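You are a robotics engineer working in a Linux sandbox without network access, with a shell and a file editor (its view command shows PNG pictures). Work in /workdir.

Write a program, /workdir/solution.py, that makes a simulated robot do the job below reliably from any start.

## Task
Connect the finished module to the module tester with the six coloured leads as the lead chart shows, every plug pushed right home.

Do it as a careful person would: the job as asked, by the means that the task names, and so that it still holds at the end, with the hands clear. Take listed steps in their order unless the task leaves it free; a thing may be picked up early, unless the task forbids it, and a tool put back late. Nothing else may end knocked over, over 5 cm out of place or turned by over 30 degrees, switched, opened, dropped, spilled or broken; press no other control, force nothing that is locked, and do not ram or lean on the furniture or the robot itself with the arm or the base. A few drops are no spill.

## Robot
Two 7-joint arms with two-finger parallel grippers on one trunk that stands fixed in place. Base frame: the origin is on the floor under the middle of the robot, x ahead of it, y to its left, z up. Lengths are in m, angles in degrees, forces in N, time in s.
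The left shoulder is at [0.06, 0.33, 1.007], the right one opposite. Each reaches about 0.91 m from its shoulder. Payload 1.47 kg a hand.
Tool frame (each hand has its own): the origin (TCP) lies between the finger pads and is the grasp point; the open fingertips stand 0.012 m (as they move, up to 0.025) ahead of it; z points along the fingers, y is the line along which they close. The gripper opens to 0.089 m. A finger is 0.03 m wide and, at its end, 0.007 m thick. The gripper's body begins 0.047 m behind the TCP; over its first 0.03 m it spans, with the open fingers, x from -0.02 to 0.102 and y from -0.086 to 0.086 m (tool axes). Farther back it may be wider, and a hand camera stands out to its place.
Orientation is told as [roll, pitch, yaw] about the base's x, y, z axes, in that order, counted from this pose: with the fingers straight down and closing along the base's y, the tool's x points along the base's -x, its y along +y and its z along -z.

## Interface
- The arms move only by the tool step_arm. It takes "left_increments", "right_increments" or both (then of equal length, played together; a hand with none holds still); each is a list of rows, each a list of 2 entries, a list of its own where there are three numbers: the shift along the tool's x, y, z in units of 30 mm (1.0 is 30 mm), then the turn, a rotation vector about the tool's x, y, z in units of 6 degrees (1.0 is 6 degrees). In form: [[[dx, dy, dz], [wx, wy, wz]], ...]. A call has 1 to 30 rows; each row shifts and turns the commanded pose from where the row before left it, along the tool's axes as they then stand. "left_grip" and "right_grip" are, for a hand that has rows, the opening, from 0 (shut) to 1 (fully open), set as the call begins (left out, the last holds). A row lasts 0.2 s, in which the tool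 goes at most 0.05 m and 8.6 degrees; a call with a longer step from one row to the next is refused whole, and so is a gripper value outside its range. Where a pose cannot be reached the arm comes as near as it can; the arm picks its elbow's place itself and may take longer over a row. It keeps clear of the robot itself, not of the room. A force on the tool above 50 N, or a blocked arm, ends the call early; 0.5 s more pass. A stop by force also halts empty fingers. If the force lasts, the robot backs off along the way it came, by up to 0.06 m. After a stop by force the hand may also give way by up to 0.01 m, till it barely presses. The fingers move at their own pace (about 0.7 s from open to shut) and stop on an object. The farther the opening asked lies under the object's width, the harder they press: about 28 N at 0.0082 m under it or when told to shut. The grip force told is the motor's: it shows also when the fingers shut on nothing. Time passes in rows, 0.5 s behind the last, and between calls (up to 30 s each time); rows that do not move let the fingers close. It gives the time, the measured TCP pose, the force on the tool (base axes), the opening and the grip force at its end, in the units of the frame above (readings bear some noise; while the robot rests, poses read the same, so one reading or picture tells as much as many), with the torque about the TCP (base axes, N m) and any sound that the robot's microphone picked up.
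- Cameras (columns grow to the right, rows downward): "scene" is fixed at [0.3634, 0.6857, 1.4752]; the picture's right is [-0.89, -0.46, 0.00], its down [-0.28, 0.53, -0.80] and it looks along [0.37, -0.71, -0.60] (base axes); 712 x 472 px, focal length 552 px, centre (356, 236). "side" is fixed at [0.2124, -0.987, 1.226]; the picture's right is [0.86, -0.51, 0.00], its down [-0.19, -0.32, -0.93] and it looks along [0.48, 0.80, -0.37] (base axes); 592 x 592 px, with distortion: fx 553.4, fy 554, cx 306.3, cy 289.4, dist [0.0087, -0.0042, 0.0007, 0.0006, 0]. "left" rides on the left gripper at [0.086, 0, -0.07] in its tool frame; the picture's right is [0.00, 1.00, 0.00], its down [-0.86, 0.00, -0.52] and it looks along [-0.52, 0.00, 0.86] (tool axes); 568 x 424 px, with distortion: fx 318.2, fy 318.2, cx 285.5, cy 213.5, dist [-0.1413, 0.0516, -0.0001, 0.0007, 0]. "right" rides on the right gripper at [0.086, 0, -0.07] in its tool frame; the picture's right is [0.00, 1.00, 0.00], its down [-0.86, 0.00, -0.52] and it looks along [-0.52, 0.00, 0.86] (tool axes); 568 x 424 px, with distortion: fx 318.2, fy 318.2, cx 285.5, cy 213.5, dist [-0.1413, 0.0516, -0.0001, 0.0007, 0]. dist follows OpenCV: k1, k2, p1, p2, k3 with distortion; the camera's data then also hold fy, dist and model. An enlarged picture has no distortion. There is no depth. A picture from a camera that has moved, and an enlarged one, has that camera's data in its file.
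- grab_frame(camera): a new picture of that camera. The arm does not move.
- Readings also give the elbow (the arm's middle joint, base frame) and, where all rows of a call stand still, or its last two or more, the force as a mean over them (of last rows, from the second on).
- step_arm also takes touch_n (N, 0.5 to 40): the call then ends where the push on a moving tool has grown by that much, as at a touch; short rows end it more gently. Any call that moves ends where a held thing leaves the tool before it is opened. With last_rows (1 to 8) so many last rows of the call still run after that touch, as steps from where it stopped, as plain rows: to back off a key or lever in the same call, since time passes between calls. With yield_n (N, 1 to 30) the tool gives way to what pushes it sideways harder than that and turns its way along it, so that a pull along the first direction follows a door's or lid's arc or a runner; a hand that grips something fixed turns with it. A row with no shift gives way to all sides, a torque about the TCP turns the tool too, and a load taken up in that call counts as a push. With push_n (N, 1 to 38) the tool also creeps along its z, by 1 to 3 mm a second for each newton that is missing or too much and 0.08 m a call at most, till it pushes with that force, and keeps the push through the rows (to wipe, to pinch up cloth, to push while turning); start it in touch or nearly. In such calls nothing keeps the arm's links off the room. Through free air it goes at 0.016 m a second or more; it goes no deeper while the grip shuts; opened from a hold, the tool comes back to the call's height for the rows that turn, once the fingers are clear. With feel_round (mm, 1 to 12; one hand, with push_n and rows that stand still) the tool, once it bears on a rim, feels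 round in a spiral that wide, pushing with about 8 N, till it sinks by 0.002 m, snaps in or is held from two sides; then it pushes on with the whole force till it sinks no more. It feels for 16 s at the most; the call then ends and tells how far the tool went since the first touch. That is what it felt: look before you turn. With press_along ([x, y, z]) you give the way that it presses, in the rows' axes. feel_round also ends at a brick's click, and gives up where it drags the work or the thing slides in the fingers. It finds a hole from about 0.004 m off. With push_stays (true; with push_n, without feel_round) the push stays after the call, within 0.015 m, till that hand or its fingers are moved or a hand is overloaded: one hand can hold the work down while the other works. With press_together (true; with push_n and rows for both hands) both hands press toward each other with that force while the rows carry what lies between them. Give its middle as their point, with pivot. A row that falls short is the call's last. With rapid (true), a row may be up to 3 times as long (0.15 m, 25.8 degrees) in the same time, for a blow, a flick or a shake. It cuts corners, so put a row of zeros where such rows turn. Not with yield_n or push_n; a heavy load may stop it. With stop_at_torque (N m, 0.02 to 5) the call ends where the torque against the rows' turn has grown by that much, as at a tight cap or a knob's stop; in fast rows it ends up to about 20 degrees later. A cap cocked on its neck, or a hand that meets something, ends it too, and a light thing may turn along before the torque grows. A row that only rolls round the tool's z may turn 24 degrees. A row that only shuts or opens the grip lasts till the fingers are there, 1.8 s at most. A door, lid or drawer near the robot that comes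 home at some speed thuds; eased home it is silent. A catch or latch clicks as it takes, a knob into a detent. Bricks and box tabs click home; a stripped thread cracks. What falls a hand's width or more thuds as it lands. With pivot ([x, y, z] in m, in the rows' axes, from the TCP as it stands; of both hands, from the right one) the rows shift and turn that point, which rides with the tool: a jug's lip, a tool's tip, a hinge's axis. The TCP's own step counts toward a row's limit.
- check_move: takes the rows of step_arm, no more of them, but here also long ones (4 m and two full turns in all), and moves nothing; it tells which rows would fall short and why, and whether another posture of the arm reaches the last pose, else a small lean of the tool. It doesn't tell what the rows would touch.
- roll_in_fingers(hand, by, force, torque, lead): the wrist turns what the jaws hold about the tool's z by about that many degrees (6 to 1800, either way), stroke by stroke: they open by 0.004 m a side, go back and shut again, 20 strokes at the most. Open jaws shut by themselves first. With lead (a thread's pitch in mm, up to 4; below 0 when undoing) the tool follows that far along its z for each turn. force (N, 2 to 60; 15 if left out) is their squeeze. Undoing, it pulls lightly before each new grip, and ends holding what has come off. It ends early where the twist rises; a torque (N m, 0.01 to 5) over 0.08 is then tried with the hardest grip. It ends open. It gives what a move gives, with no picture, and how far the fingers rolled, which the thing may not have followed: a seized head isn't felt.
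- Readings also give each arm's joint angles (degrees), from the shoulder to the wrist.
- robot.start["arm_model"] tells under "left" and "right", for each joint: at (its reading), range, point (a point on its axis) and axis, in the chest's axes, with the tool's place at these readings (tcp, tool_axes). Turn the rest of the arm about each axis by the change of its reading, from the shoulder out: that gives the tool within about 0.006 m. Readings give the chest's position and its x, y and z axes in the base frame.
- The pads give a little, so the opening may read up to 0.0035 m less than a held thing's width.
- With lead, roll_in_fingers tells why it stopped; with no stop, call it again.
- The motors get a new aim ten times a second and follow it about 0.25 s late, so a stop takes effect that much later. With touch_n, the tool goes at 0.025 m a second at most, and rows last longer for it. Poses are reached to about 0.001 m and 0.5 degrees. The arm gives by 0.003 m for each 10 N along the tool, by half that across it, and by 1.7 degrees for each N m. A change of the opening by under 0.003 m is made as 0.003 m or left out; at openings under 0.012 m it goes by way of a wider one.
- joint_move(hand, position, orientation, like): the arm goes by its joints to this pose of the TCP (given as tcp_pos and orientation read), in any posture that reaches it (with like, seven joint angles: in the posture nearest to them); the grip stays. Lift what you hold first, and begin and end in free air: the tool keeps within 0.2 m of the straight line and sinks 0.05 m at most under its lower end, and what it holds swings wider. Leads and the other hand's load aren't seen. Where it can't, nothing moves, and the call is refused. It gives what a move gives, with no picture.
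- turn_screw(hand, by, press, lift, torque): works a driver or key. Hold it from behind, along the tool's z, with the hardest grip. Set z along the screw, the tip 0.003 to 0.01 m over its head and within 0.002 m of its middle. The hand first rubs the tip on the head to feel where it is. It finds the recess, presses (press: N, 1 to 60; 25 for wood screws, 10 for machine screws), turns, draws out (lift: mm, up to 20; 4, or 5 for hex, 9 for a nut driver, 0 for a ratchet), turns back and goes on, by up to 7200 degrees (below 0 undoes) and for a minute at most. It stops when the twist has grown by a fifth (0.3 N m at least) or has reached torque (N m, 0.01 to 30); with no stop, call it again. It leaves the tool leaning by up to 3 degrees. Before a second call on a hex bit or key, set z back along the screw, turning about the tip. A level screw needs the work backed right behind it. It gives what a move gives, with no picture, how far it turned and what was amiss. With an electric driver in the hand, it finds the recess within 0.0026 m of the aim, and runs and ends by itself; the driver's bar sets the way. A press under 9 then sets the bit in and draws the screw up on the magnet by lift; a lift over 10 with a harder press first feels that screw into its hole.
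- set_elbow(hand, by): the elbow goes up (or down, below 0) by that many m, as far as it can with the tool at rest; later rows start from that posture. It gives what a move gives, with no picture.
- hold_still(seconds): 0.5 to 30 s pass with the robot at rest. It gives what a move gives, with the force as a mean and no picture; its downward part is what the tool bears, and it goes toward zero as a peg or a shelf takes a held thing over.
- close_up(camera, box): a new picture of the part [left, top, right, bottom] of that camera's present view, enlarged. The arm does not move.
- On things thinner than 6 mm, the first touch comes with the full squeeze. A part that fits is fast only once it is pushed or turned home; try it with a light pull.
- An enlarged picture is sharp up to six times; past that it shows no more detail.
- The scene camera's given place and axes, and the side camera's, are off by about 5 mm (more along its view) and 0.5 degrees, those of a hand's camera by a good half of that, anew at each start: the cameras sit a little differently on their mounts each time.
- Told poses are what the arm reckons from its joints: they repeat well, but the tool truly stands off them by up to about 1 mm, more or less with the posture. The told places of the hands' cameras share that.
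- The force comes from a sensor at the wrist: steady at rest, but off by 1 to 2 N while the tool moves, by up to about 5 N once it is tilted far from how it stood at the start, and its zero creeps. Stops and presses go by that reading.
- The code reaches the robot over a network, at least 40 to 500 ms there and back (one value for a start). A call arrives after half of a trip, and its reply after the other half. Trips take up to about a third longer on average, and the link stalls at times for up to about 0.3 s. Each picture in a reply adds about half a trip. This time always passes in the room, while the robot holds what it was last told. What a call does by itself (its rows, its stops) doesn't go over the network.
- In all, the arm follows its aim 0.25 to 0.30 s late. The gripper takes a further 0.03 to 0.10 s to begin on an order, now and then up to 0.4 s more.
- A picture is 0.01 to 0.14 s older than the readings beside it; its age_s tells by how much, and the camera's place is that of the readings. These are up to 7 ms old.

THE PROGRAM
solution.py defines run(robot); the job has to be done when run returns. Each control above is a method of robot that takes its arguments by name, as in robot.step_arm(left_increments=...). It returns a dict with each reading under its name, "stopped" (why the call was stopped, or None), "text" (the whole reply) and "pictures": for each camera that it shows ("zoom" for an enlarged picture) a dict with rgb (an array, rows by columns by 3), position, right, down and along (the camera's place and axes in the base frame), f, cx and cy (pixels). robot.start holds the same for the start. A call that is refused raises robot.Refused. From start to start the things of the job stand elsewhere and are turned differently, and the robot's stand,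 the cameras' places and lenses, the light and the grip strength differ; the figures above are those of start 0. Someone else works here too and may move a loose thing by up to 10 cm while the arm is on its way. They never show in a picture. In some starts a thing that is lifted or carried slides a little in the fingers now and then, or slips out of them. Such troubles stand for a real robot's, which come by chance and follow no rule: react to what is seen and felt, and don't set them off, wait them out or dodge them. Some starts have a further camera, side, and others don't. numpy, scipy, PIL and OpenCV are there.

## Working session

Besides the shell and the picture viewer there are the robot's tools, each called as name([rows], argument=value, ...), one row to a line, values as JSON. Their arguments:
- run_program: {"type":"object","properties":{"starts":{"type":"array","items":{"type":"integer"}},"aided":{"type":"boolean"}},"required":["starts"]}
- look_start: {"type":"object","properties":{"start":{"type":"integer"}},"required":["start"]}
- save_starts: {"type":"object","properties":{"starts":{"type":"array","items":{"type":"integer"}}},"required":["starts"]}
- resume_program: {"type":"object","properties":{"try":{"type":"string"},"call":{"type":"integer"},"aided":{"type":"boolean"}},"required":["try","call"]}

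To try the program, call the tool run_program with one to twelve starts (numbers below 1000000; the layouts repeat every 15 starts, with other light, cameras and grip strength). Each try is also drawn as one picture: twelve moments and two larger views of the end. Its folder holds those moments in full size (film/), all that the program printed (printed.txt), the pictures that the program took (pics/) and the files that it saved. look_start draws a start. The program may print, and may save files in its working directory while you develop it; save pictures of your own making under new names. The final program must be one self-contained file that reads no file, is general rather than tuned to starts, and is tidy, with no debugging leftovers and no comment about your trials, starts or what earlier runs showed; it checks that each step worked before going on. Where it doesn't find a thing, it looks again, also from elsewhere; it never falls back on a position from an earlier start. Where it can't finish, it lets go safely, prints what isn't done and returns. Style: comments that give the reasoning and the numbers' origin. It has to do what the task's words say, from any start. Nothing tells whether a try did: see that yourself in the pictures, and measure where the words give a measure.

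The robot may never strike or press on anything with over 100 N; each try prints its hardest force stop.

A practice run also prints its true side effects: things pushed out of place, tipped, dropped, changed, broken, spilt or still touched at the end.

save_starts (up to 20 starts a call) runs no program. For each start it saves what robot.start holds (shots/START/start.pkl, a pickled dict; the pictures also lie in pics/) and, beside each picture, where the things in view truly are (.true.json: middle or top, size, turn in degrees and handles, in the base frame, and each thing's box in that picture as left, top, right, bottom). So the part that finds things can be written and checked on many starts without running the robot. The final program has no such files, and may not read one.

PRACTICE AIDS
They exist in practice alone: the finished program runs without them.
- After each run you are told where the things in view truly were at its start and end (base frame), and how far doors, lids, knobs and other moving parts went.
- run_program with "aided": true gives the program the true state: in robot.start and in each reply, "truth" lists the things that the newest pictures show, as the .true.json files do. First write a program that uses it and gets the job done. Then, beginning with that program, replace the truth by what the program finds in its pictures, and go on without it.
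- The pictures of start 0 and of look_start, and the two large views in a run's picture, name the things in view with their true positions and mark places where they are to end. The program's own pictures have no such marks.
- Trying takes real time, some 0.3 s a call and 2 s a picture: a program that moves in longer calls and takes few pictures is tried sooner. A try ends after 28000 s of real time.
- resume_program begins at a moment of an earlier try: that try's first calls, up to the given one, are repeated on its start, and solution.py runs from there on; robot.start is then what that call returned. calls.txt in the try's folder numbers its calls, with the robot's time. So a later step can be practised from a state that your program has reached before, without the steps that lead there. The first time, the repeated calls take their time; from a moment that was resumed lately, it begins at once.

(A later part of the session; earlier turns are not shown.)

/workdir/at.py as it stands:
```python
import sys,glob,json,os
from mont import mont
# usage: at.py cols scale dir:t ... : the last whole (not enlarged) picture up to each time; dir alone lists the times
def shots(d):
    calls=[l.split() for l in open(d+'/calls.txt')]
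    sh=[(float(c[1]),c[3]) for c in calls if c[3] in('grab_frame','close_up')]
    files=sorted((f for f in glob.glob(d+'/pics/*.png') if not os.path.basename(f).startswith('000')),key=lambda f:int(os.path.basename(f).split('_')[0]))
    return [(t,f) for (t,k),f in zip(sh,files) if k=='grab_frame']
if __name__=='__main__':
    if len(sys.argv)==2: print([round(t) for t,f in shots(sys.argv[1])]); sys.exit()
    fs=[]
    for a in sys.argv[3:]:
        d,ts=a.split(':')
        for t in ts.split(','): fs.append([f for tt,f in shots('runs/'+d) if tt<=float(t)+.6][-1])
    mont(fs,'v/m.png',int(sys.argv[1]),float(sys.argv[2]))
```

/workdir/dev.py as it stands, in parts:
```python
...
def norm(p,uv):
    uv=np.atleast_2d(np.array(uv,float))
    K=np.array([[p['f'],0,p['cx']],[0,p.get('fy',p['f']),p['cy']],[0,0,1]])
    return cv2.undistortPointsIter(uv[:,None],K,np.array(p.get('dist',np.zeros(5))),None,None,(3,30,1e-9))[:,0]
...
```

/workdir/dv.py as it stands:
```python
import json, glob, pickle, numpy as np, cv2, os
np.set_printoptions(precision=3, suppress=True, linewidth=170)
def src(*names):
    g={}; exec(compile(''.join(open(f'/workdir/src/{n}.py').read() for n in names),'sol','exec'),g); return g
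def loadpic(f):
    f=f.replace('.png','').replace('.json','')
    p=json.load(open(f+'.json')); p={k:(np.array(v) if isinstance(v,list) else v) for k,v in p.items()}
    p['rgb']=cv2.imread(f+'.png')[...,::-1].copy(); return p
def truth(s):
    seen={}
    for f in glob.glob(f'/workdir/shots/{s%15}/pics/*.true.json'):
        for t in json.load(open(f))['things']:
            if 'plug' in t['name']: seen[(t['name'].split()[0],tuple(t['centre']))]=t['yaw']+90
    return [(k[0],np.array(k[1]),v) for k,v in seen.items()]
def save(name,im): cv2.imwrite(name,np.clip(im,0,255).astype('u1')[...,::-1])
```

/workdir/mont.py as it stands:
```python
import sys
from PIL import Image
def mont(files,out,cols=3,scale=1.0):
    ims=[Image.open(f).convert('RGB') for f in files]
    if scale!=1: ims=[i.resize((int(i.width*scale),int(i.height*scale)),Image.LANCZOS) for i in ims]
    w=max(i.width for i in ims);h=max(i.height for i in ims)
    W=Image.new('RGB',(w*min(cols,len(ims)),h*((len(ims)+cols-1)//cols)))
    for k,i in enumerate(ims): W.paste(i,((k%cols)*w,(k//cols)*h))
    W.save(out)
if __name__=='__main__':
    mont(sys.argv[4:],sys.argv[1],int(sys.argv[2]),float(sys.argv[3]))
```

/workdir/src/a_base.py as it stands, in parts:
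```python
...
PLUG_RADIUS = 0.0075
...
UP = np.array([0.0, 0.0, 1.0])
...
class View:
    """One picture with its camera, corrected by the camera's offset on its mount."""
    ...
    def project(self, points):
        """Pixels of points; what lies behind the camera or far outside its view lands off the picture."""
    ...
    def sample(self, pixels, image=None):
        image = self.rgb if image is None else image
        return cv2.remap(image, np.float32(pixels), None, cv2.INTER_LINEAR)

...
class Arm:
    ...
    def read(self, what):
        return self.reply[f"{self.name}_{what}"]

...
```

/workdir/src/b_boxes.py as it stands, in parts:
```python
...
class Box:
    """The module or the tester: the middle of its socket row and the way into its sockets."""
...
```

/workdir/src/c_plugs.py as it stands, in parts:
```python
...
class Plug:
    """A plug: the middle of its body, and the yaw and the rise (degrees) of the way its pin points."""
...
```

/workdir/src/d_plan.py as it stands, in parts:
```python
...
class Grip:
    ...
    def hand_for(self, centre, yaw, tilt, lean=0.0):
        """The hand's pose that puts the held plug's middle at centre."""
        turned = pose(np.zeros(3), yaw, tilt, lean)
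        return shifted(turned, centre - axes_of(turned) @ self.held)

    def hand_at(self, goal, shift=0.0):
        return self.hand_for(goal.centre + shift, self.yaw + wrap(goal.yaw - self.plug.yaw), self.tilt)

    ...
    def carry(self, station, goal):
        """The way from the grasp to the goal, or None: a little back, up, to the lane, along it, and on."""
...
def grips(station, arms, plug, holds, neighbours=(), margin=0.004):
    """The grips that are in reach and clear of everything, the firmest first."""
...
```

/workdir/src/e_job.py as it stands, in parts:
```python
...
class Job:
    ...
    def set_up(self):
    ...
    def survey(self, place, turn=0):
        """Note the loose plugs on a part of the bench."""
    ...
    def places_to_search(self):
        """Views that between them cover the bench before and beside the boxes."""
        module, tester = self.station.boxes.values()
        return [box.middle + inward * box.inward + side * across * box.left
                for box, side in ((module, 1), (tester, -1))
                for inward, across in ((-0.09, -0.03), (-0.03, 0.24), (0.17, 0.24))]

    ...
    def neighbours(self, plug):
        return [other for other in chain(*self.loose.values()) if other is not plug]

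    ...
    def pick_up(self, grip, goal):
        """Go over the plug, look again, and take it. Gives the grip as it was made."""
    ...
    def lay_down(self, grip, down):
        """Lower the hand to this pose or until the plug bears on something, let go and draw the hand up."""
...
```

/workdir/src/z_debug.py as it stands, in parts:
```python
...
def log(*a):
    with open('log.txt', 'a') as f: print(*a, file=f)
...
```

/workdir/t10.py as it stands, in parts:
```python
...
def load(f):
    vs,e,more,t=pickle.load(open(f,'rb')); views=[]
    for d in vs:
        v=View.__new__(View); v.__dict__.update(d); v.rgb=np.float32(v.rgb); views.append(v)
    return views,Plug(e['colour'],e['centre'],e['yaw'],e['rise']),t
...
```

View /workdir/v/m1.png

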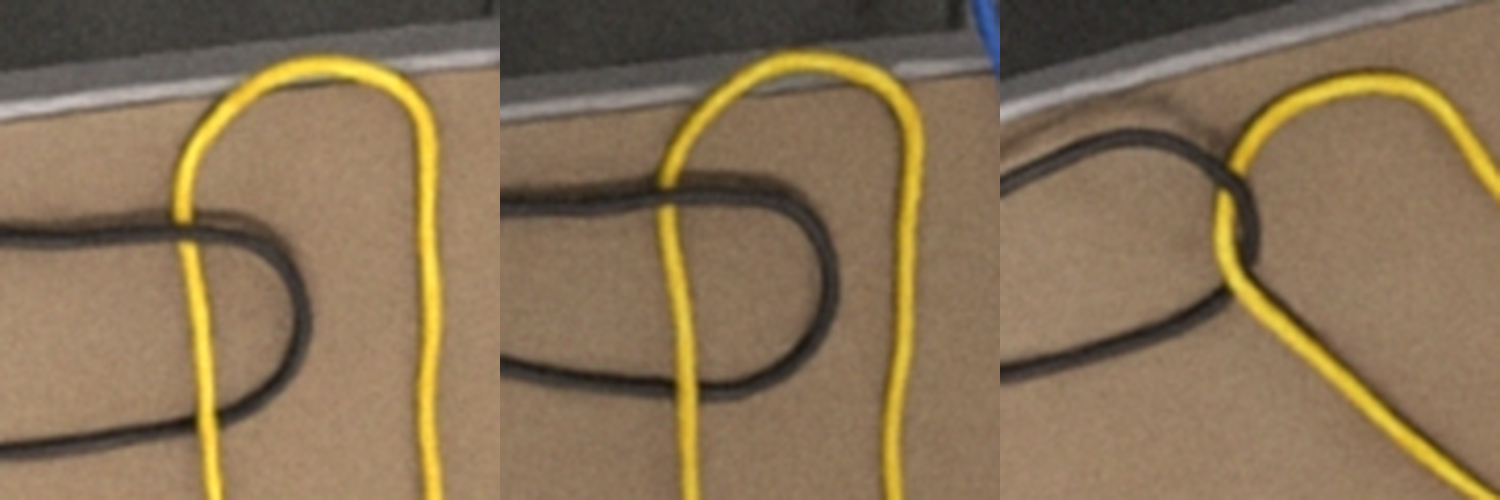

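View /workdir/v/m.png

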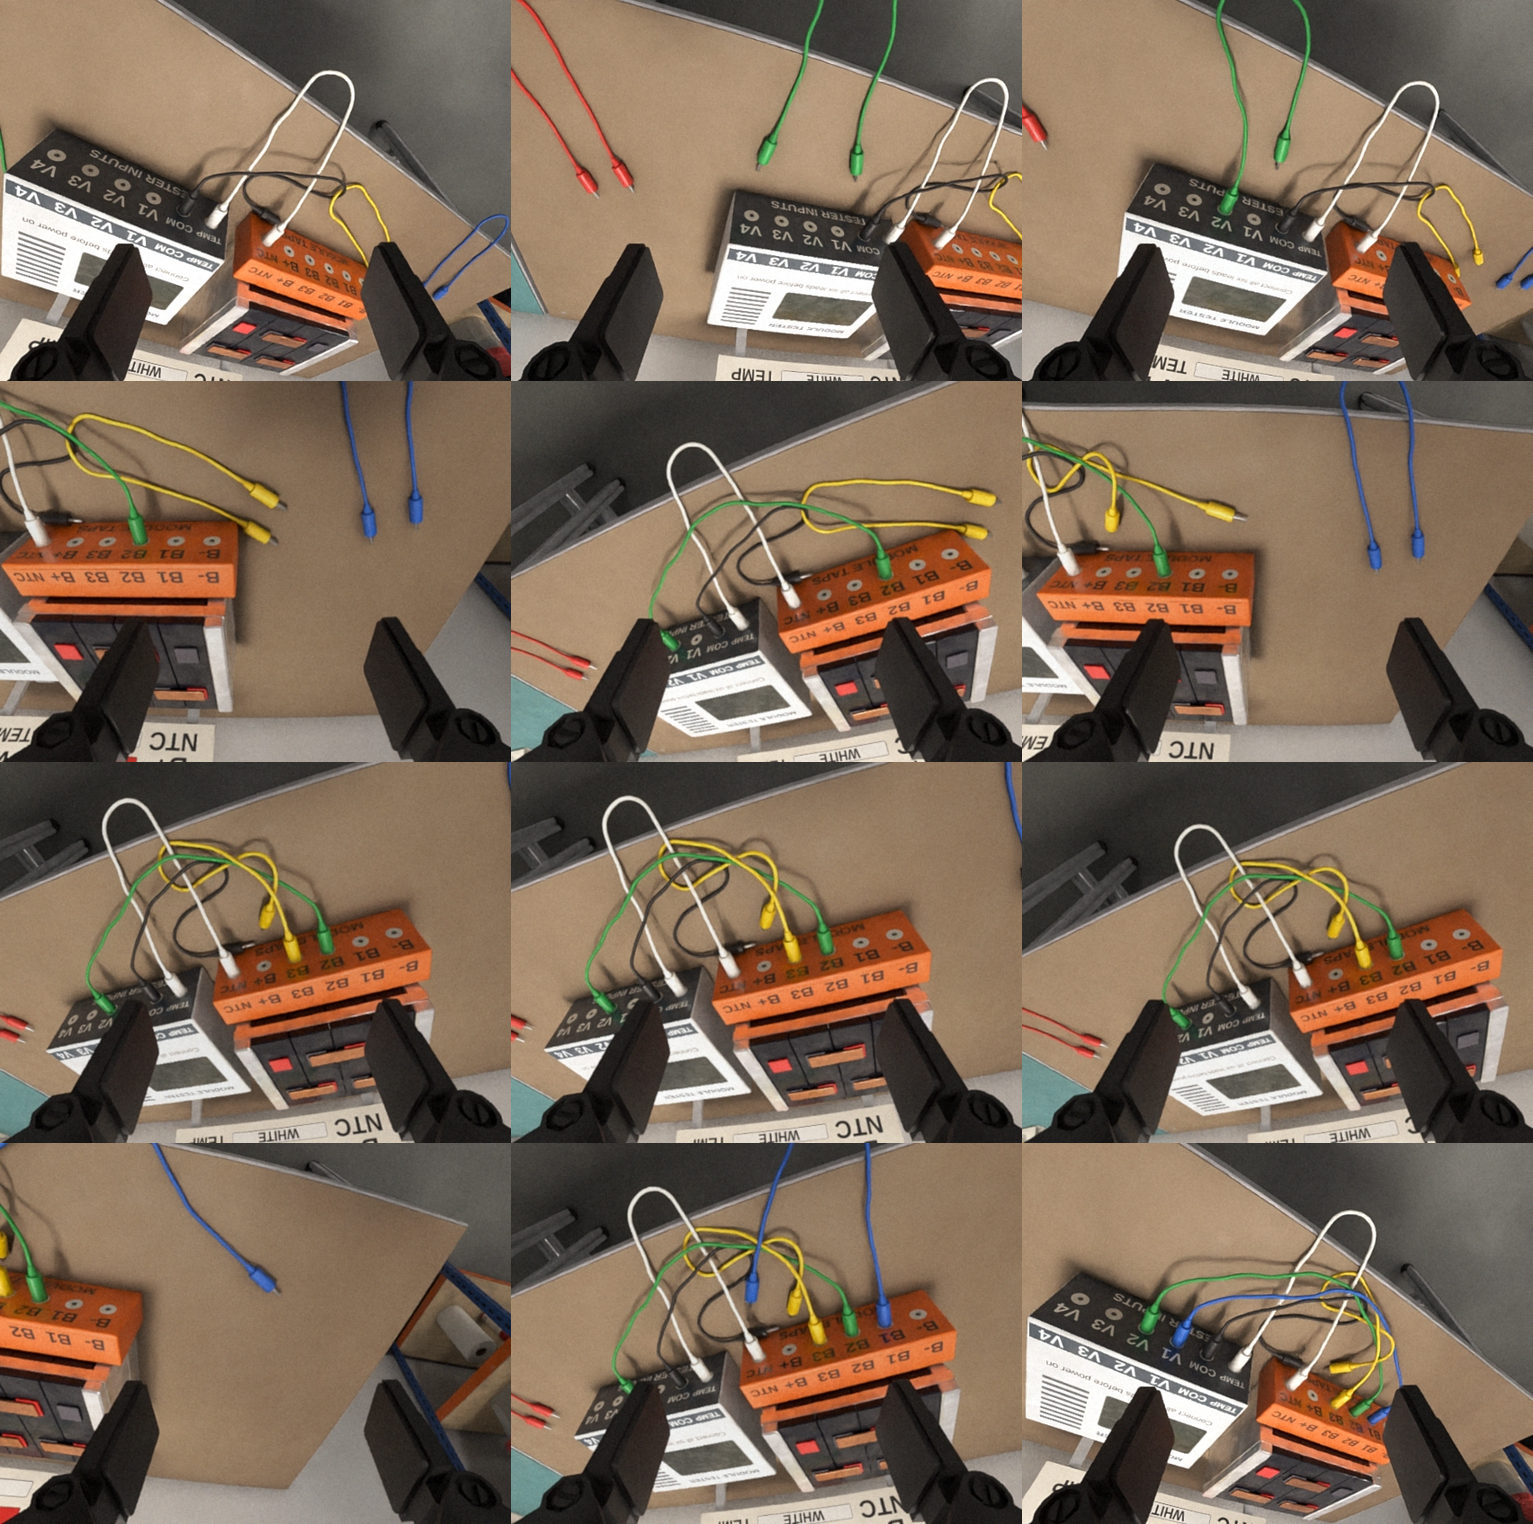

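```bash
cd /workdir && cat lay2.py; ls v; for d in runs/006* runs/007*; do echo $d $(python at.py $d | cut -c1-150); done
```

```text
from dv import *
globals().update(src('a_base','b_boxes','c_plugs'))
tiles=[]
for s in range(15):
    d=[x for x in (f'runs/007_start{s}',f'runs/006_start{s}') if os.path.exists(x+'/cal.pkl')][0]
    boxes,offs=pickle.load(open(d+'/cal.pkl','rb')); B={k:Box(k,*v) for k,v in boxes.items()}
    row=[]
    for h,side in (('left',1),('right',-1)):
        y0=B['module'].middle[1]-0.13+side*0.39
        X,Y=np.meshgrid(np.arange(.95,.47,-.0012),y0+np.arange(.17,-.17,-.0012),indexing='ij'); top=np.zeros(X.shape+(3,)); wt=np.zeros(X.shape)
        for k,f in enumerate(sorted(glob.glob(f'{d}/pics/*{h}.png'))[-3:]):
            v=View(loadpic(f),offs[h]); hid=np.zeros(v.rgb.shape[:2],'u1'); hid[265:,20:185]=1; hid[265:,395:560]=1
            P=np.stack([X,Y,X*0+.744],-1); u=v.project(P); w=v.sample(u,np.float32(hid==0))/np.linalg.norm(P-v.at,axis=-1)
            top[w>wt]=v.sample(u)[w>wt]; wt=np.maximum(w,wt)
        row.append(top[:400,:283])
    im=np.hstack(row).astype('u1').copy(); cv2.putText(im,str(s),(5,25),0,.9,(255,255,0),2); tiles.append(im)
tiles.append(tiles[0]*0)
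save('v/m.png',np.vstack([np.hstack(tiles[i:i+4]) for i in range(0,16,4)]))
h.png
m.png
m1.png
m2.png
scene_a.png
scene_b.png
scene_c.png
sol009.py
runs/006_start0 [12, 14, 16, 19, 22, 25, 27, 30, 37, 39, 41, 43, 46]
runs/006_start11 [8, 10, 12, 15, 18, 20, 23, 25, 32, 35, 37, 40, 42, 45, 48, 50]
runs/006_start2 [12, 14, 16, 18, 21, 24, 26, 29, 36, 38, 40, 42, 45, 48, 50, 52]
runs/006_start5 [11, 14, 16, 18, 21, 24, 26, 29, 36, 38, 40, 43, 45, 48, 51, 53]
runs/006_start8 [12, 15, 18, 20, 24, 27, 30, 33, 41, 44, 47, 50, 53, 56, 59, 62]
runs/006_start9 [9, 12, 14, 17, 20, 23, 26, 29, 37, 40, 43, 45, 49, 52, 55, 58]
runs/007_start0 [12, 14, 16, 19, 22, 25, 27, 30, 37, 40, 42, 44, 47, 50, 52, 55]
runs/007_start1 [8, 10, 12, 14, 17, 20, 22, 24, 31, 33, 35, 37, 40, 43, 45, 48]
runs/007_start10 [14, 16, 19, 22, 25, 29, 32, 35, 44, 46, 49, 52, 55, 59, 62, 65]
runs/007_start12 [10, 12, 15, 18, 21, 24, 27, 30, 38, 40, 43, 45, 48, 52, 54, 57]
runs/007_start13 [12, 15, 18, 20, 23, 27, 30, 32, 40, 43, 46, 49, 52, 55, 58, 61]
runs/007_start14 [12, 16, 19, 22, 26, 29, 32, 36, 44, 47, 50, 53, 57, 61, 64, 68]
runs/007_start3 [16, 18, 21, 23, 27, 30, 33, 36, 43, 46, 49, 51, 54, 58, 60, 63]
runs/007_start4 [7, 10, 12, 14, 17, 20, 22, 25, 31, 34, 36, 38, 41, 43, 46, 48]
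runs/007_start6 [15, 18, 20, 22, 25, 28, 30, 32, 39, 41, 44, 46, 49, 51, 54, 56]
runs/007_start7 [17, 20, 24, 27, 31, 34, 38, 41, 50, 53, 57, 60, 64, 68, 71, 74]
```

```bash
cd /workdir && cat > lay3.py <<'E'
from dv import *
import sys
globals().update(src('a_base','b_boxes','c_plugs'))
tiles=[]
for s in map(int,sys.argv[1:]):
    d=[x for x in (f'runs/007_start{s}',f'runs/006_start{s}') if os.path.exists(x+'/cal.pkl')][0]
    boxes,offs=pickle.load(open(d+'/cal.pkl','rb')); B={k:Box(k,*v) for k,v in boxes.items()}
    y0=B['module'].middle[1]-0.13
    X,Y=np.meshgrid(np.arange(.96,.46,-.0012),y0+np.arange(.56,-.56,-.0012),indexing='ij'); top=np.zeros(X.shape+(3,)); wt=np.zeros(X.shape)
    for h in ('left','right'):
        for k,f in enumerate(sorted(glob.glob(f'{d}/pics/*{h}.png'))[-3:]):
            v=View(loadpic(f),offs[h]); hid=np.zeros(v.rgb.shape[:2],'u1'); hid[235:,20:185]=1; hid[235:,395:560]=1
            P=np.stack([X,Y,X*0+.744],-1); u=v.project(P); w=v.sample(u,np.float32(hid==0))/np.linalg.norm(P-v.at,axis=-1)
            top[w>wt]=v.sample(u)[w>wt]; wt=np.maximum(w,wt)
    im=top[:416,:930].astype('u1').copy(); cv2.putText(im,str(s),(5,25),0,.9,(255,255,0),2); tiles.append(im)
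tiles+=[tiles[0]*0]*(len(tiles)%2)
save('v/m.png',np.vstack([np.hstack(tiles[i:i+2]) for i in range(0,len(tiles),2)]))
E
python lay3.py 0 1 2 3 4 5 6 7; cp v/m.png v/m1.png; python lay3.py 8 9 10 11 12 13 14
```

```text
(no output)
```

View /workdir/v/m1.png

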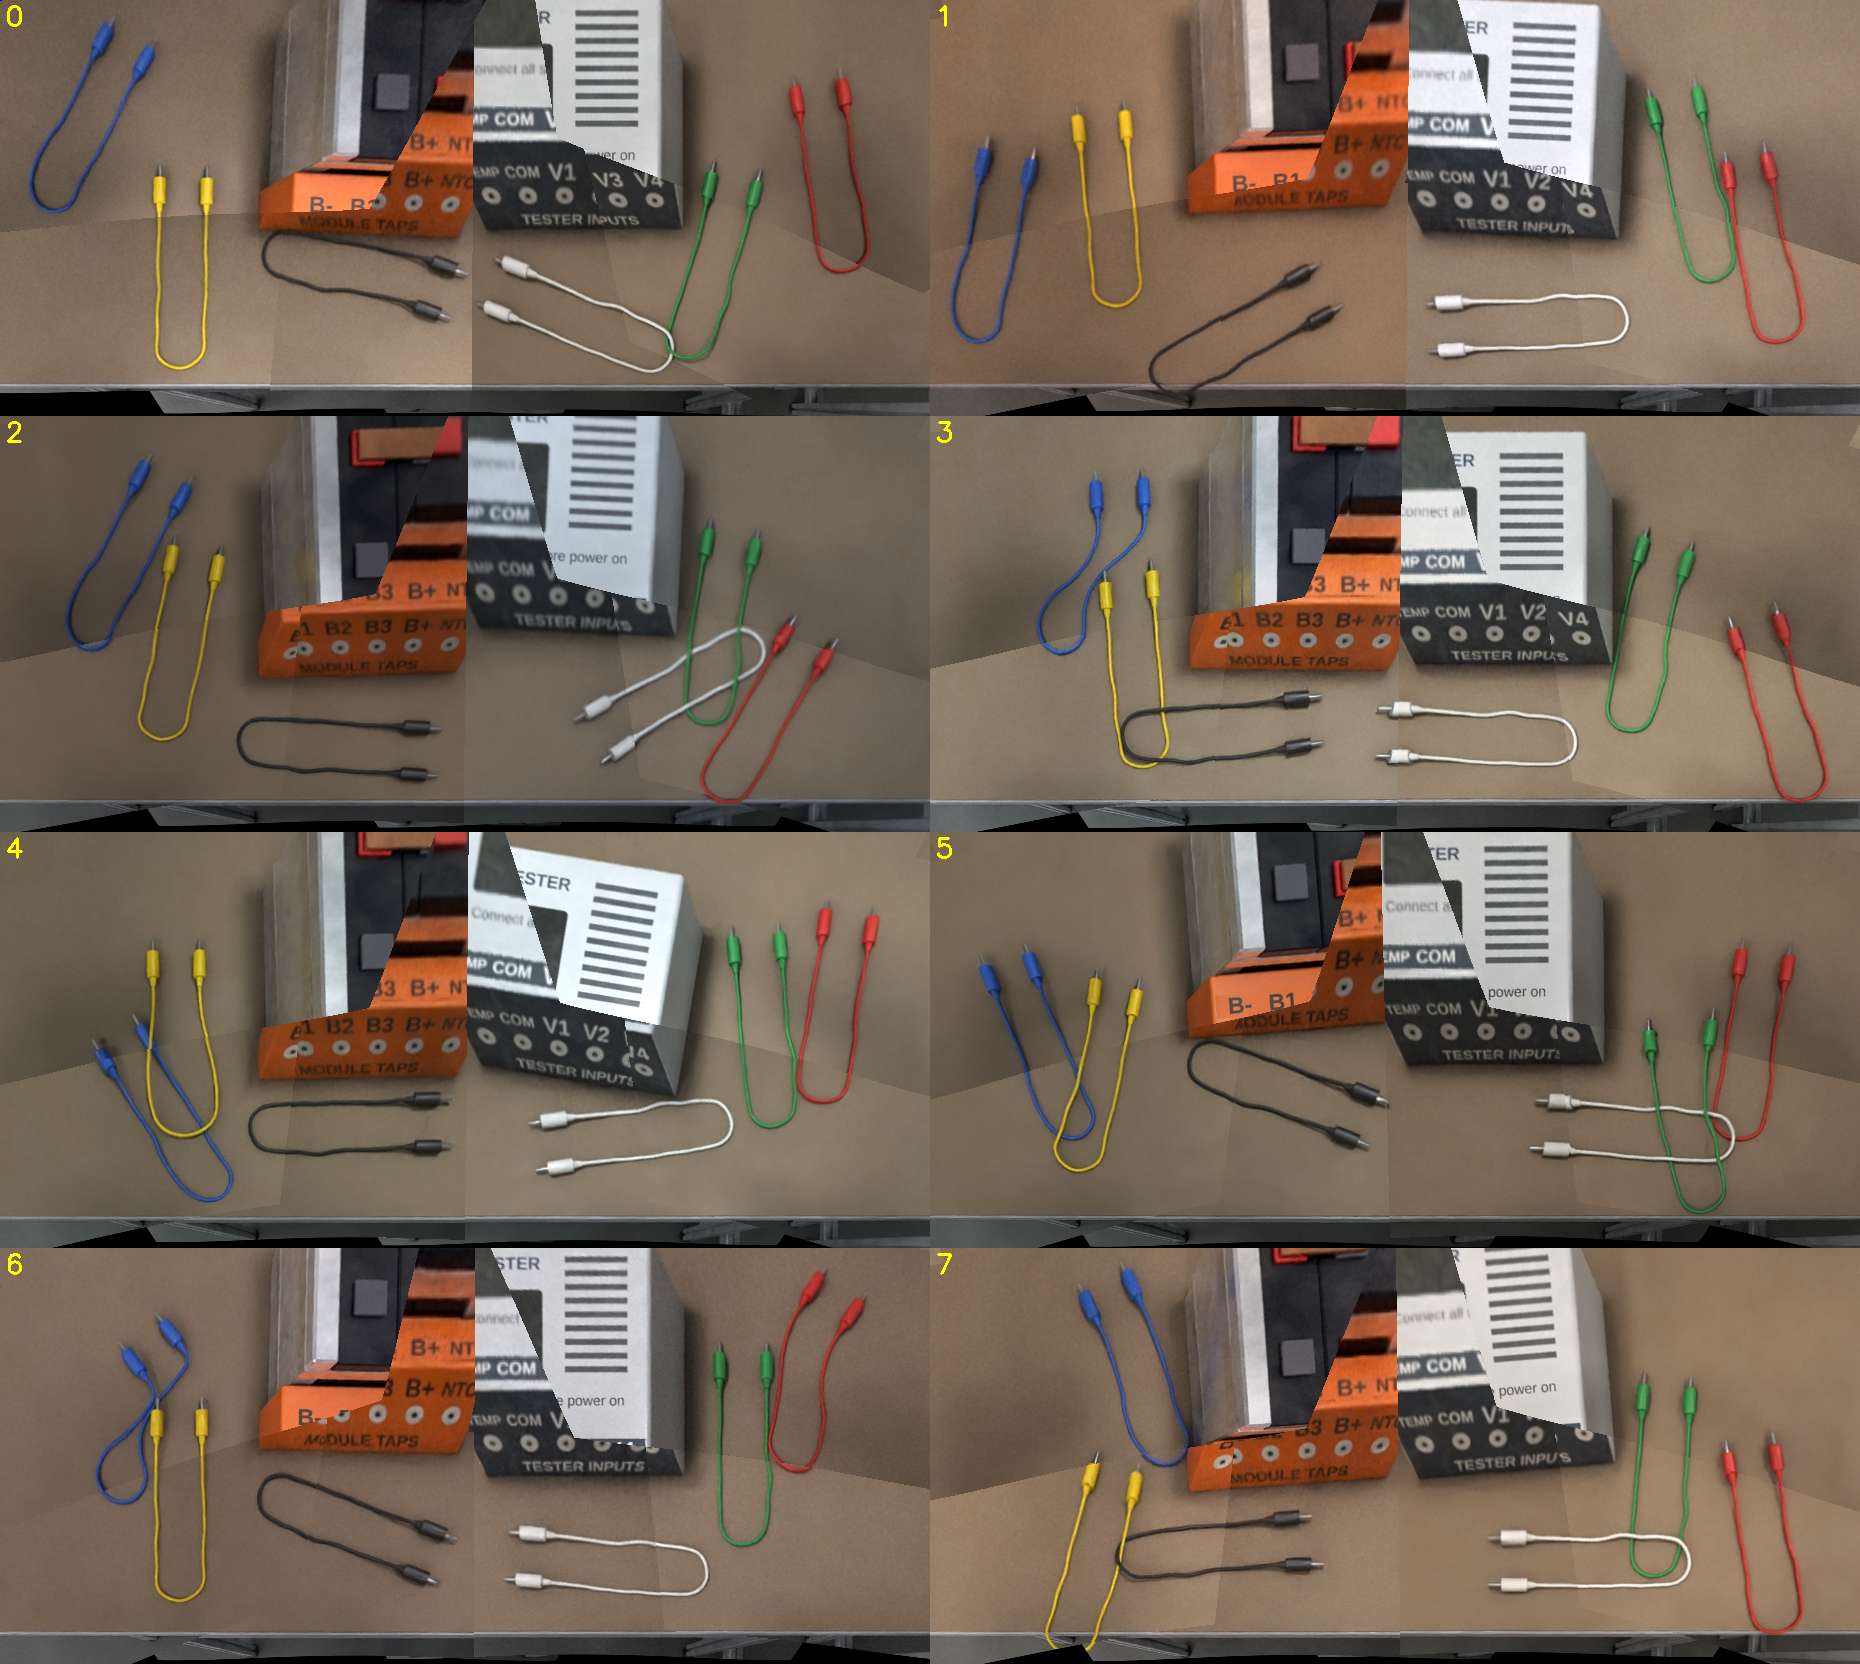

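View /workdir/v/m.png

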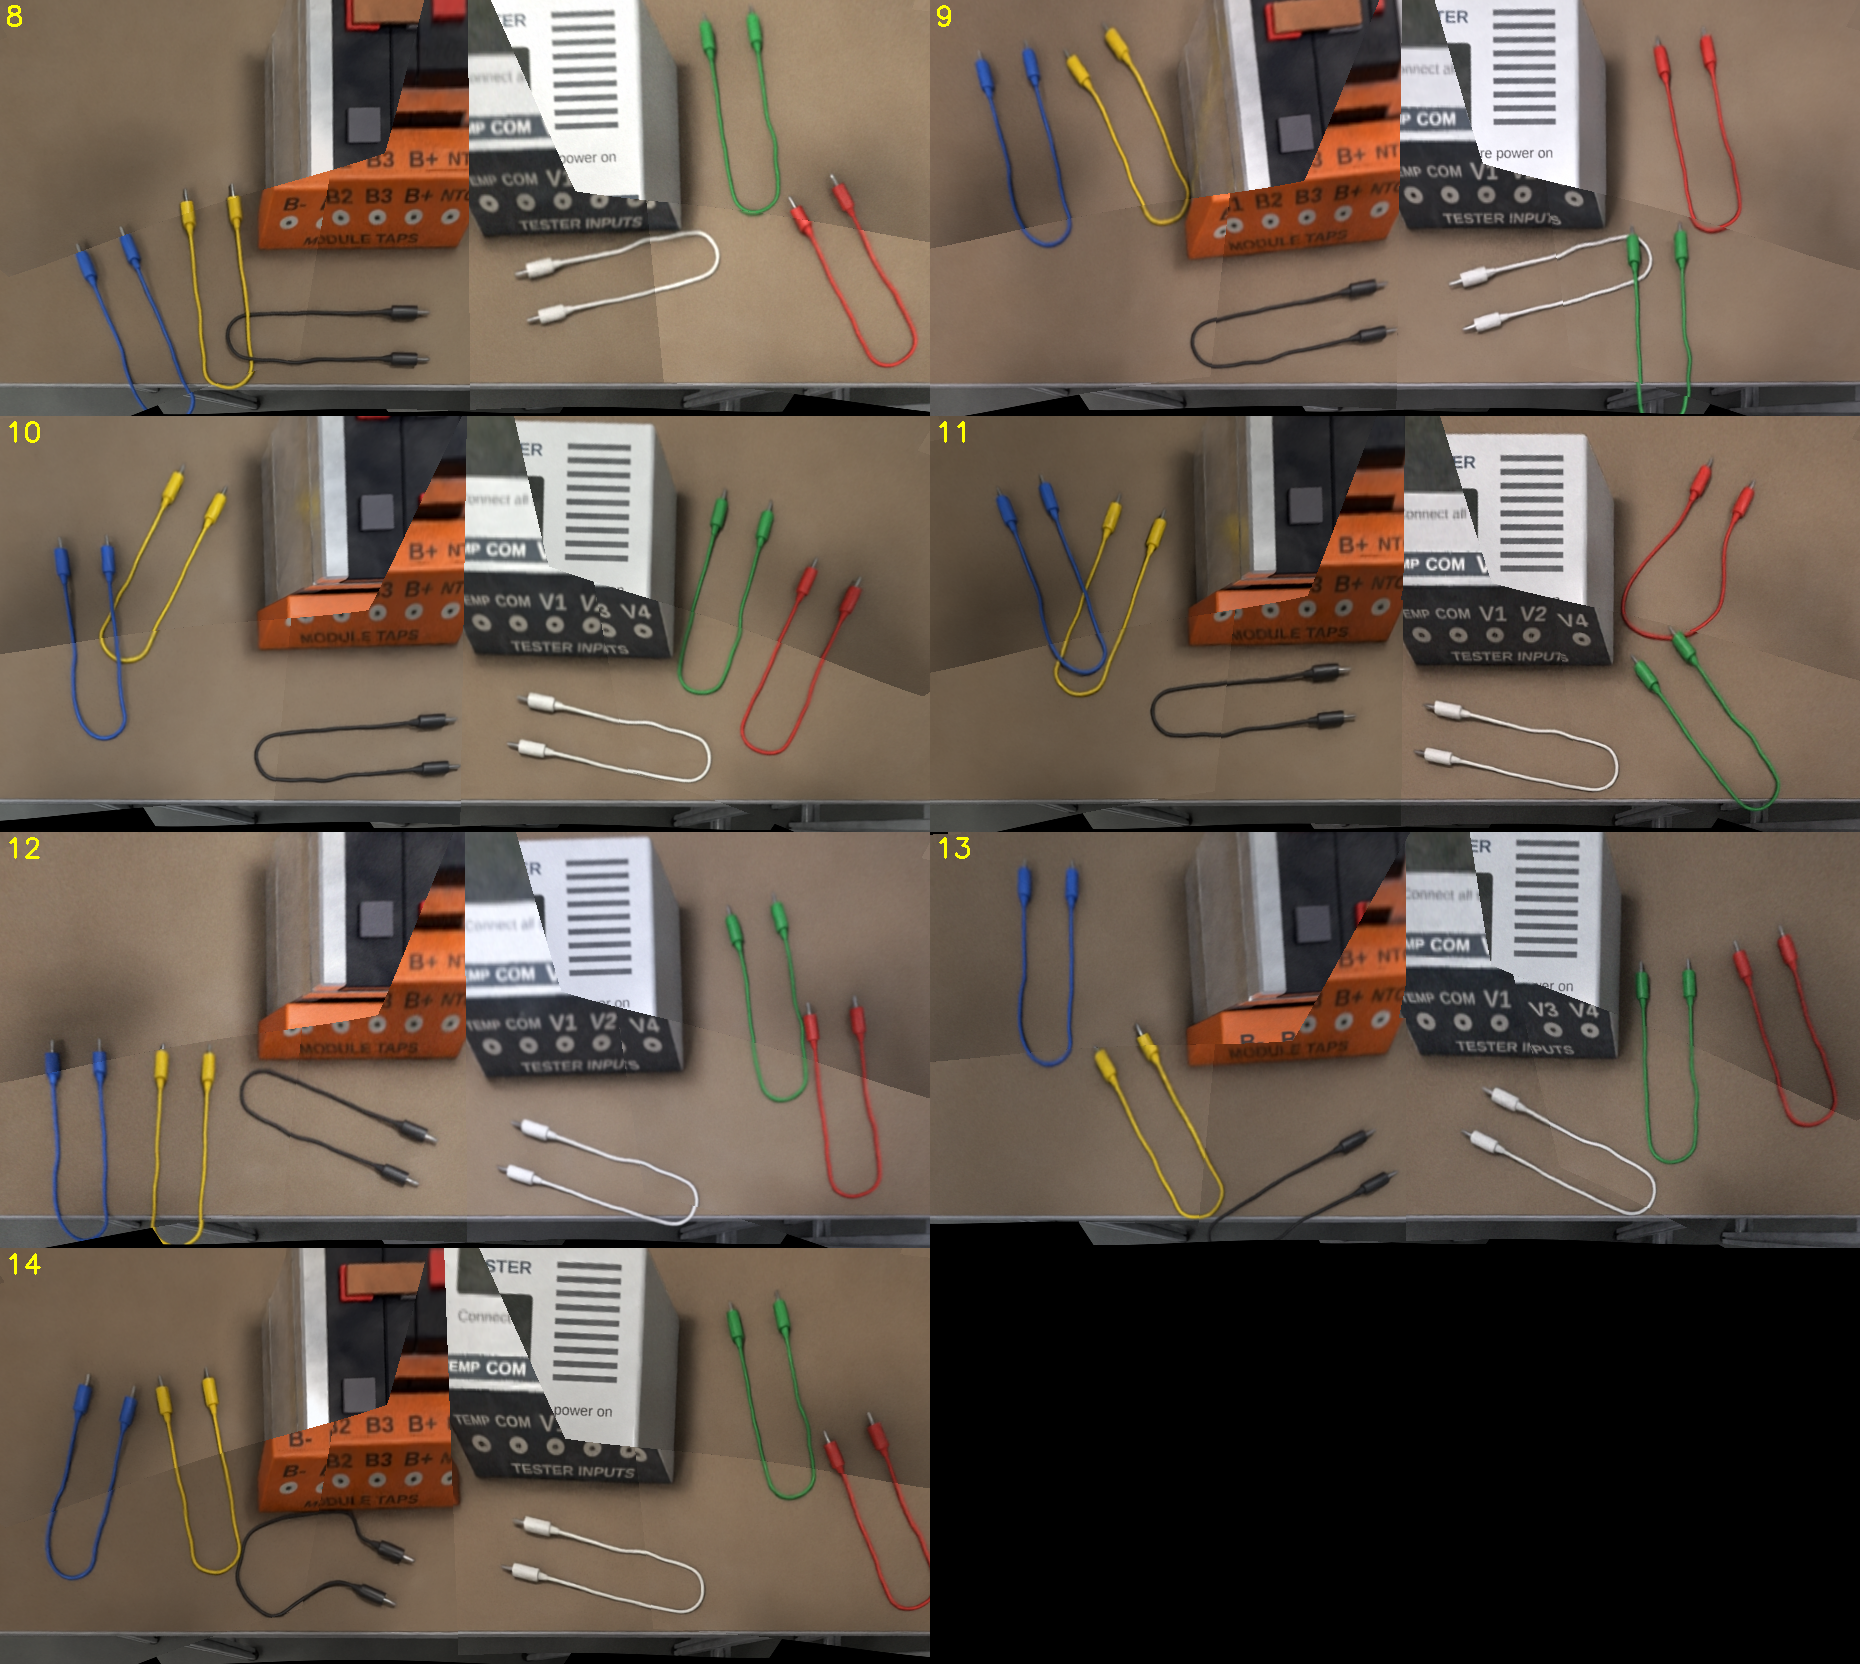

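```bash
cd /workdir && cat > lay4.py <<'E'
from dv import *
import sys
globals().update(src('a_base','b_boxes','c_plugs'))
tiles=[]
# (layout, px col, px row in lay3 tile)
for s,c,r in ((0,668,345),(2,725,260),(3,220,320),(4,175,250),(5,145,275),(5,750,300),(7,730,305),(7,190,310),(8,240,340),(9,705,255),(10,115,210),(11,150,220),(11,740,220),(6,150,160),(13,285,375),(14,240,315)):
    d=[x for x in (f'runs/007_start{s}',f'runs/006_start{s}') if os.path.exists(x+'/cal.pkl')][0]
    boxes,offs=pickle.load(open(d+'/cal.pkl','rb')); B={k:Box(k,*v) for k,v in boxes.items()}
    y0=B['module'].middle[1]-0.13+.56-c*.0012; x0=.96-r*.0012
    X,Y=np.meshgrid(x0+np.arange(.08,-.08,-.0004),y0+np.arange(.08,-.08,-.0004),indexing='ij'); best=None
    for h in ('left','right'):
        for k,f in enumerate(sorted(glob.glob(f'{d}/pics/*{h}.png'))[-3:]):
            v=View(loadpic(f),offs[h]); hid=np.zeros(v.rgb.shape[:2],'u1'); hid[235:,20:185]=1; hid[235:,395:560]=1
            P=np.stack([X,Y,X*0+.744],-1); u=v.project(P); w=(v.sample(u,np.float32(hid==0))/np.linalg.norm(P-v.at,axis=-1))[100:300,100:300].mean()
            if best is None or w>best[0]: best=w,cv2.remap(v.rgb,np.float32(u),None,cv2.INTER_CUBIC)
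    im=np.clip(best[1][:400,:400],0,255).astype('u1').copy(); cv2.putText(im,str(s),(5,25),0,.9,(255,255,0),2); tiles.append(im)
save('v/m.png',np.vstack([np.hstack(tiles[i:i+4]) for i in range(0,len(tiles),4)]))
E
python lay4.py
```

```text
(no output)
```

View /workdir/v/m.png

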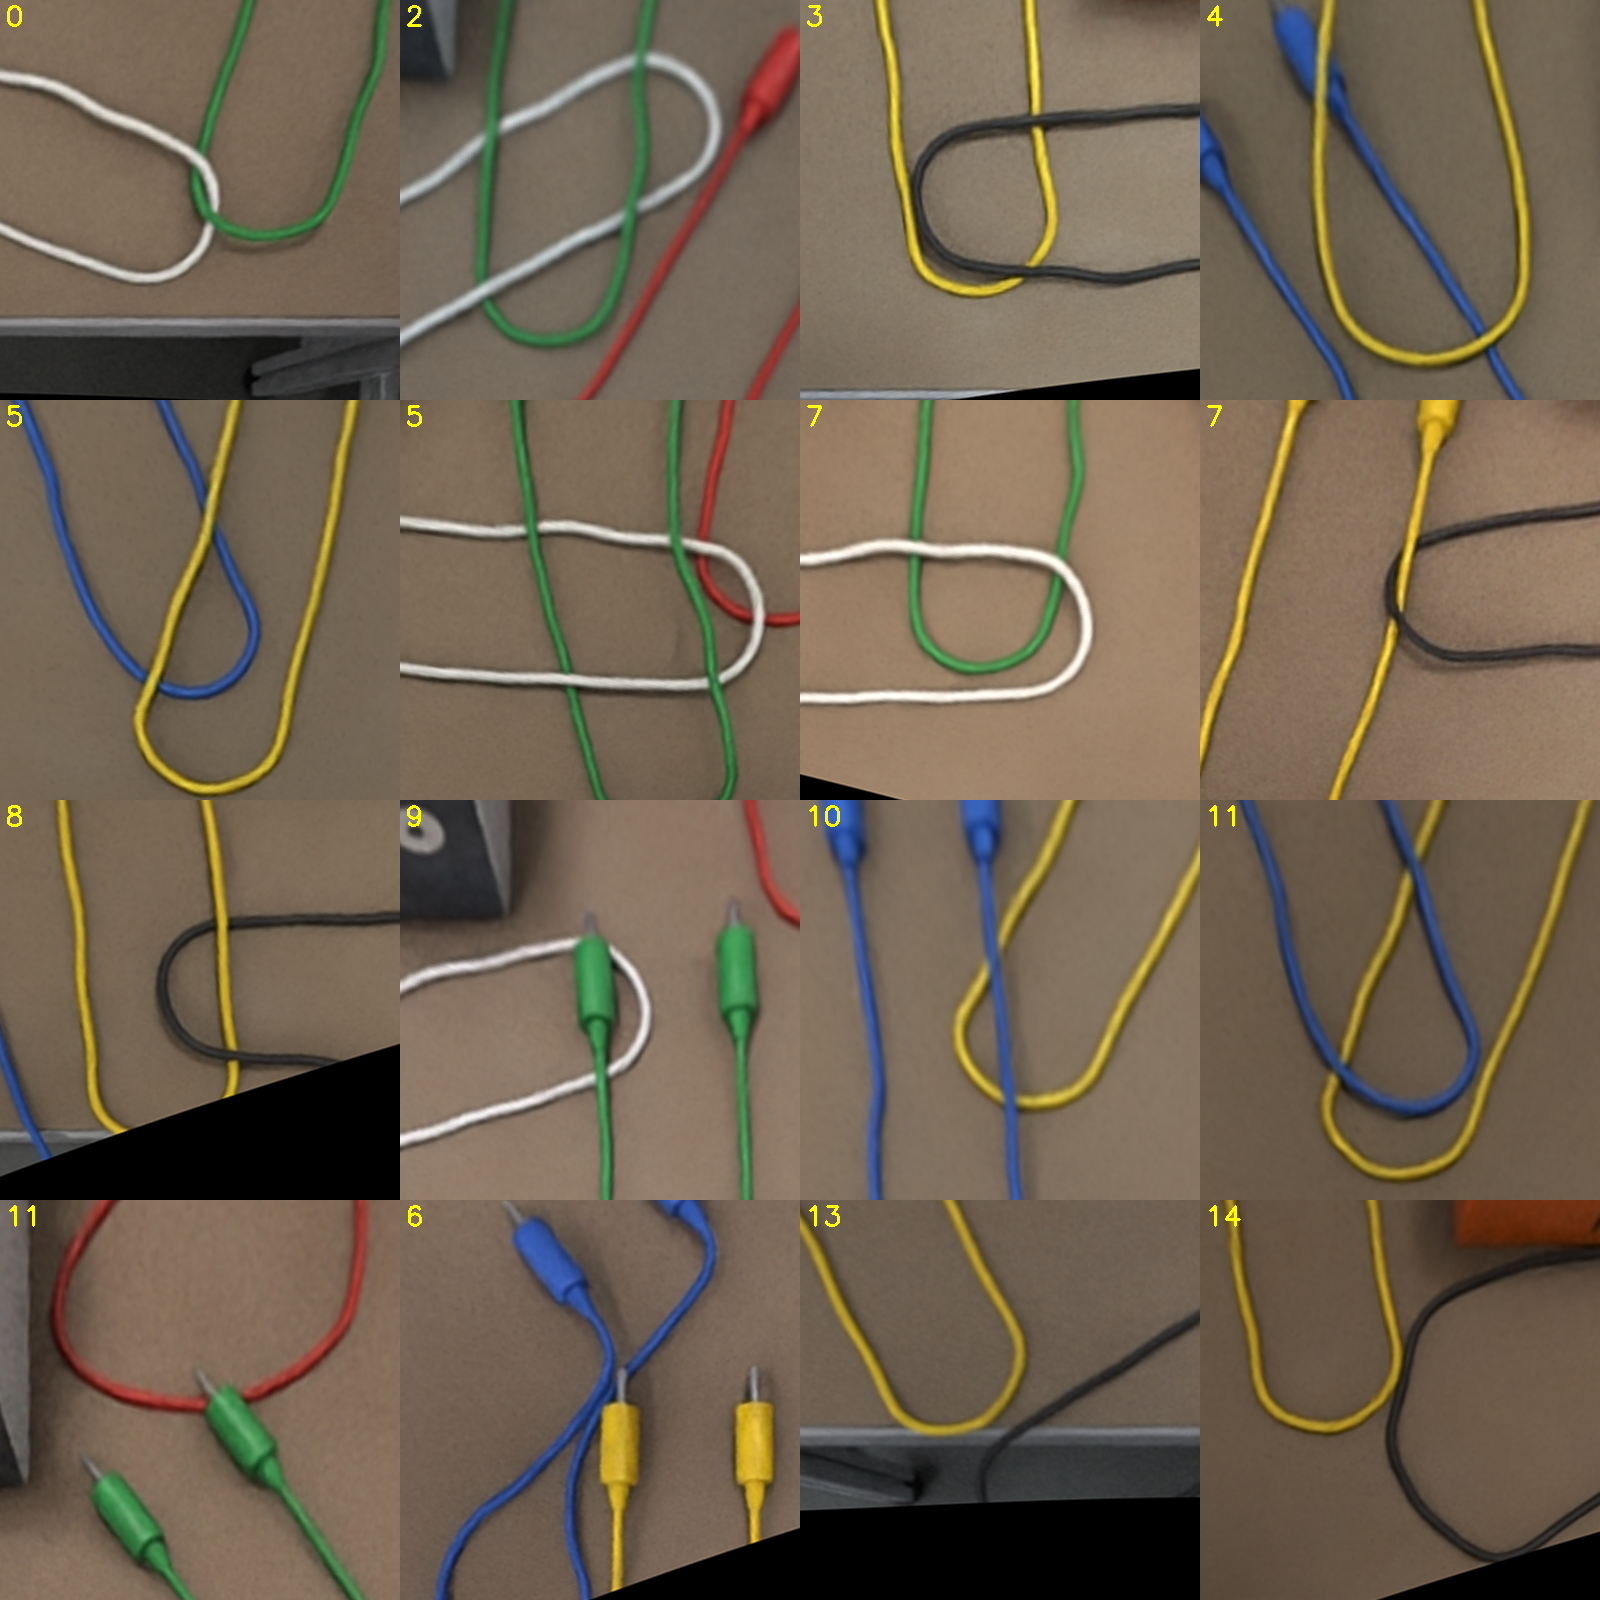

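```bash
cd /workdir && cp -r src old/src018 && cat > src/x_hoist.py <<'E'


def work(self):
    robot = self.arms[0].robot
    self.set_up()
    for place in self.places_to_search():
        self.survey(place)
    colour = 'yellow'
    side = 1 if colour == 'yellow' else -1
    plug = max(self.loose[colour], key=lambda p: side * p.centre[1])
    arm = self.arms[side < 0]
    goal = Plug(colour, [0.62, plug.centre[1], self.station.top + PLUG_RADIUS], 0)
    grip = [g for g in grips(self.station, [arm], plug, ['body'], self.neighbours(plug)) if g.backward][0]
    grip = self.pick_up(grip, goal)
    def shot(name):
        ims = [robot.grab_frame(camera='scene')['pictures']['scene']['rgb']]
        cv2.imwrite(f'h_{name}.jpg', np.hstack(ims)[..., ::-1])
        log(name, arm.aim, arm.read('ft_force'), arm.read('width'))
    self.carry(grip, *grip.path[:2])
    x, y = 0.64, plug.centre[1]
    yaw = grip.hand_at(goal)[3]
    for k, (h, tilt) in enumerate(((0.2, -30), (0.3, -45), (0.38, -50), (0.44, -50), (0.5, -50), (0.4, -50), (0.3, -45), (0.2, -30), (0.075, grip.tilt))):
        self.carry(grip, grip.hand_for([x + 0.08 * (k > 6), y, self.station.top + h], yaw, tilt), settle=1)
        shot(f'{k}')
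    goal.centre[0] = 0.72
    grip.down = -UP
    self.lay_down(grip, grip.hand_at(goal))
    shot('9')
    self.survey(self.places_to_search()[1 if side > 0 else 4])
Job.work = work
E
cat src/a_base.py src/b_boxes.py src/c_plugs.py src/d_plan.py src/e_job.py src/z_debug.py src/x_hoist.py > solution.py; python -c "import solution"
```

```text
(no output)
```

run_program(starts=[8], aided=true)

```text
start 8: the program ran to its end; ended at 204 s after 90 calls; force stops 0; side effects: none; picture: runs/019_start8/film.png
truly, at the start (base frame, m): black test lead middle [0.558, 0.271, 0.744]; black test plug middle [0.585, 0.145, 0.747], turned 179.0 degrees; black test plug middle [0.53, 0.145, 0.747], turned 179.0 degrees; blue test lead middle [0.536, 0.456, 0.743]; blue test plug middle [0.642, 0.528, 0.747], turned -68.0 degrees; blue test plug middle [0.663, 0.476, 0.747], turned -68.0 degrees; green test lead middle [0.793, -0.265, 0.743]; green test plug middle [0.912, -0.217, 0.747], turned -81.0 degrees; yellow test lead middle [0.584, 0.365, 0.744]; yellow test plug middle [0.706, 0.407, 0.747], turned -84.0 degrees; yellow test plug middle [0.712, 0.351, 0.747], turned -83.0 degrees; red test lead middle [0.602, -0.411, 0.743]; red test plug middle [0.699, -0.327, 0.747], turned -62.0 degrees; red test plug middle [0.725, -0.377, 0.747], turned -62.0 degrees; white test lead middle [0.639, -0.142, 0.743]; white test plug middle [0.58, -0.028, 0.747], turned 15.0 degrees
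truly, at the end (base frame, m): black test lead middle [0.575, 0.276, 0.743]; black test plug middle [0.584, 0.151, 0.748], turned 171.0 degrees; black test plug middle [0.539, 0.153, 0.748], turned 173.0 degrees; blue test lead middle [0.536, 0.456, 0.743]; blue test plug middle [0.642, 0.528, 0.747], turned -68.0 degrees; blue test plug middle [0.662, 0.477, 0.748], turned -69.0 degrees; green test lead middle [0.793, -0.265, 0.743]; yellow test lead middle [0.614, 0.42, 0.745]; yellow test plug middle [0.726, 0.407, 0.748], turned -102.0 degrees; yellow test plug middle [0.738, 0.465, 0.748], turned -65.0 degrees; red test lead middle [0.602, -0.411, 0.743]; red test plug middle [0.699, -0.327, 0.747], turned -62.0 degrees; red test plug middle [0.725, -0.377, 0.747], turned -62.0 degrees; white test lead middle [0.639, -0.142, 0.743]; white test plug middle [0.58, -0.028, 0.747], turned 15.0 degrees; white test plug middle [0.635, -0.014, 0.747], turned 15.0 degrees
  204 s  Not done: black in B-, black in COM, blue in B1, blue in V1, green in B2, green in V2, yellow in B3, yellow in V3, red in B+, red in V4, white in NTC, white in TEMP.
```

```bash
cd /workdir; d=$(ls -d runs/019*); grep -v seen $d/log.txt; python mont.py v/m.png 4 0.68 $d/h_*.jpg $(ls $d/pics/*.png | tail -1)
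```

```text
  hover 2 q 0.86 moved [-1.197 -0.858 -0.495] 1 rise 0.3 z 6.9 TRUE [0.7 1.3 0.3] 0 tilt 90 vs 0
  [d1]
  took: short 0.8 0.0147
0 [  0.63    0.407   0.955 179.85  -29.8    -0.087] [0.2, -0.2, -0.6] 0.0147
1 [  0.627   0.406   1.052 179.887 -45.2     0.211] [0.0, 0.0, -0.6] 0.0147
2 [  0.626   0.406   1.131 179.976 -49.9    -0.064] [0.1, 0.0, -0.5] 0.0147
3 [  0.626   0.406   1.192 180.053 -50.     -0.129] [0.0, 0.0, -0.8] 0.0147
4 [  0.626   0.406   1.25  179.976 -49.9    -0.064] [0.0, 0.2, -0.8] 0.0147
5 [  0.625   0.406   1.151 179.976 -49.9    -0.064] [-0.2, 0.3, 0.0] 0.0147
6 [  0.627   0.406   1.052 179.929 -45.3     0.07 ] [0.1, 0.3, -0.1] 0.0147
7 [  0.711   0.406   0.956 179.9   -30.      0.   ] [-0.1, -0.2, -0.3] 0.0147
8 [  0.72    0.407   0.833 180.1    -0.2     0.1  ] [0.1, 0.0, -0.3] 0.0147
  laid -0.7 True
9 [  0.719   0.407   0.824 180.099   0.2    -0.4  ] [0.1, -0.3, -0.6] 0.0243
```

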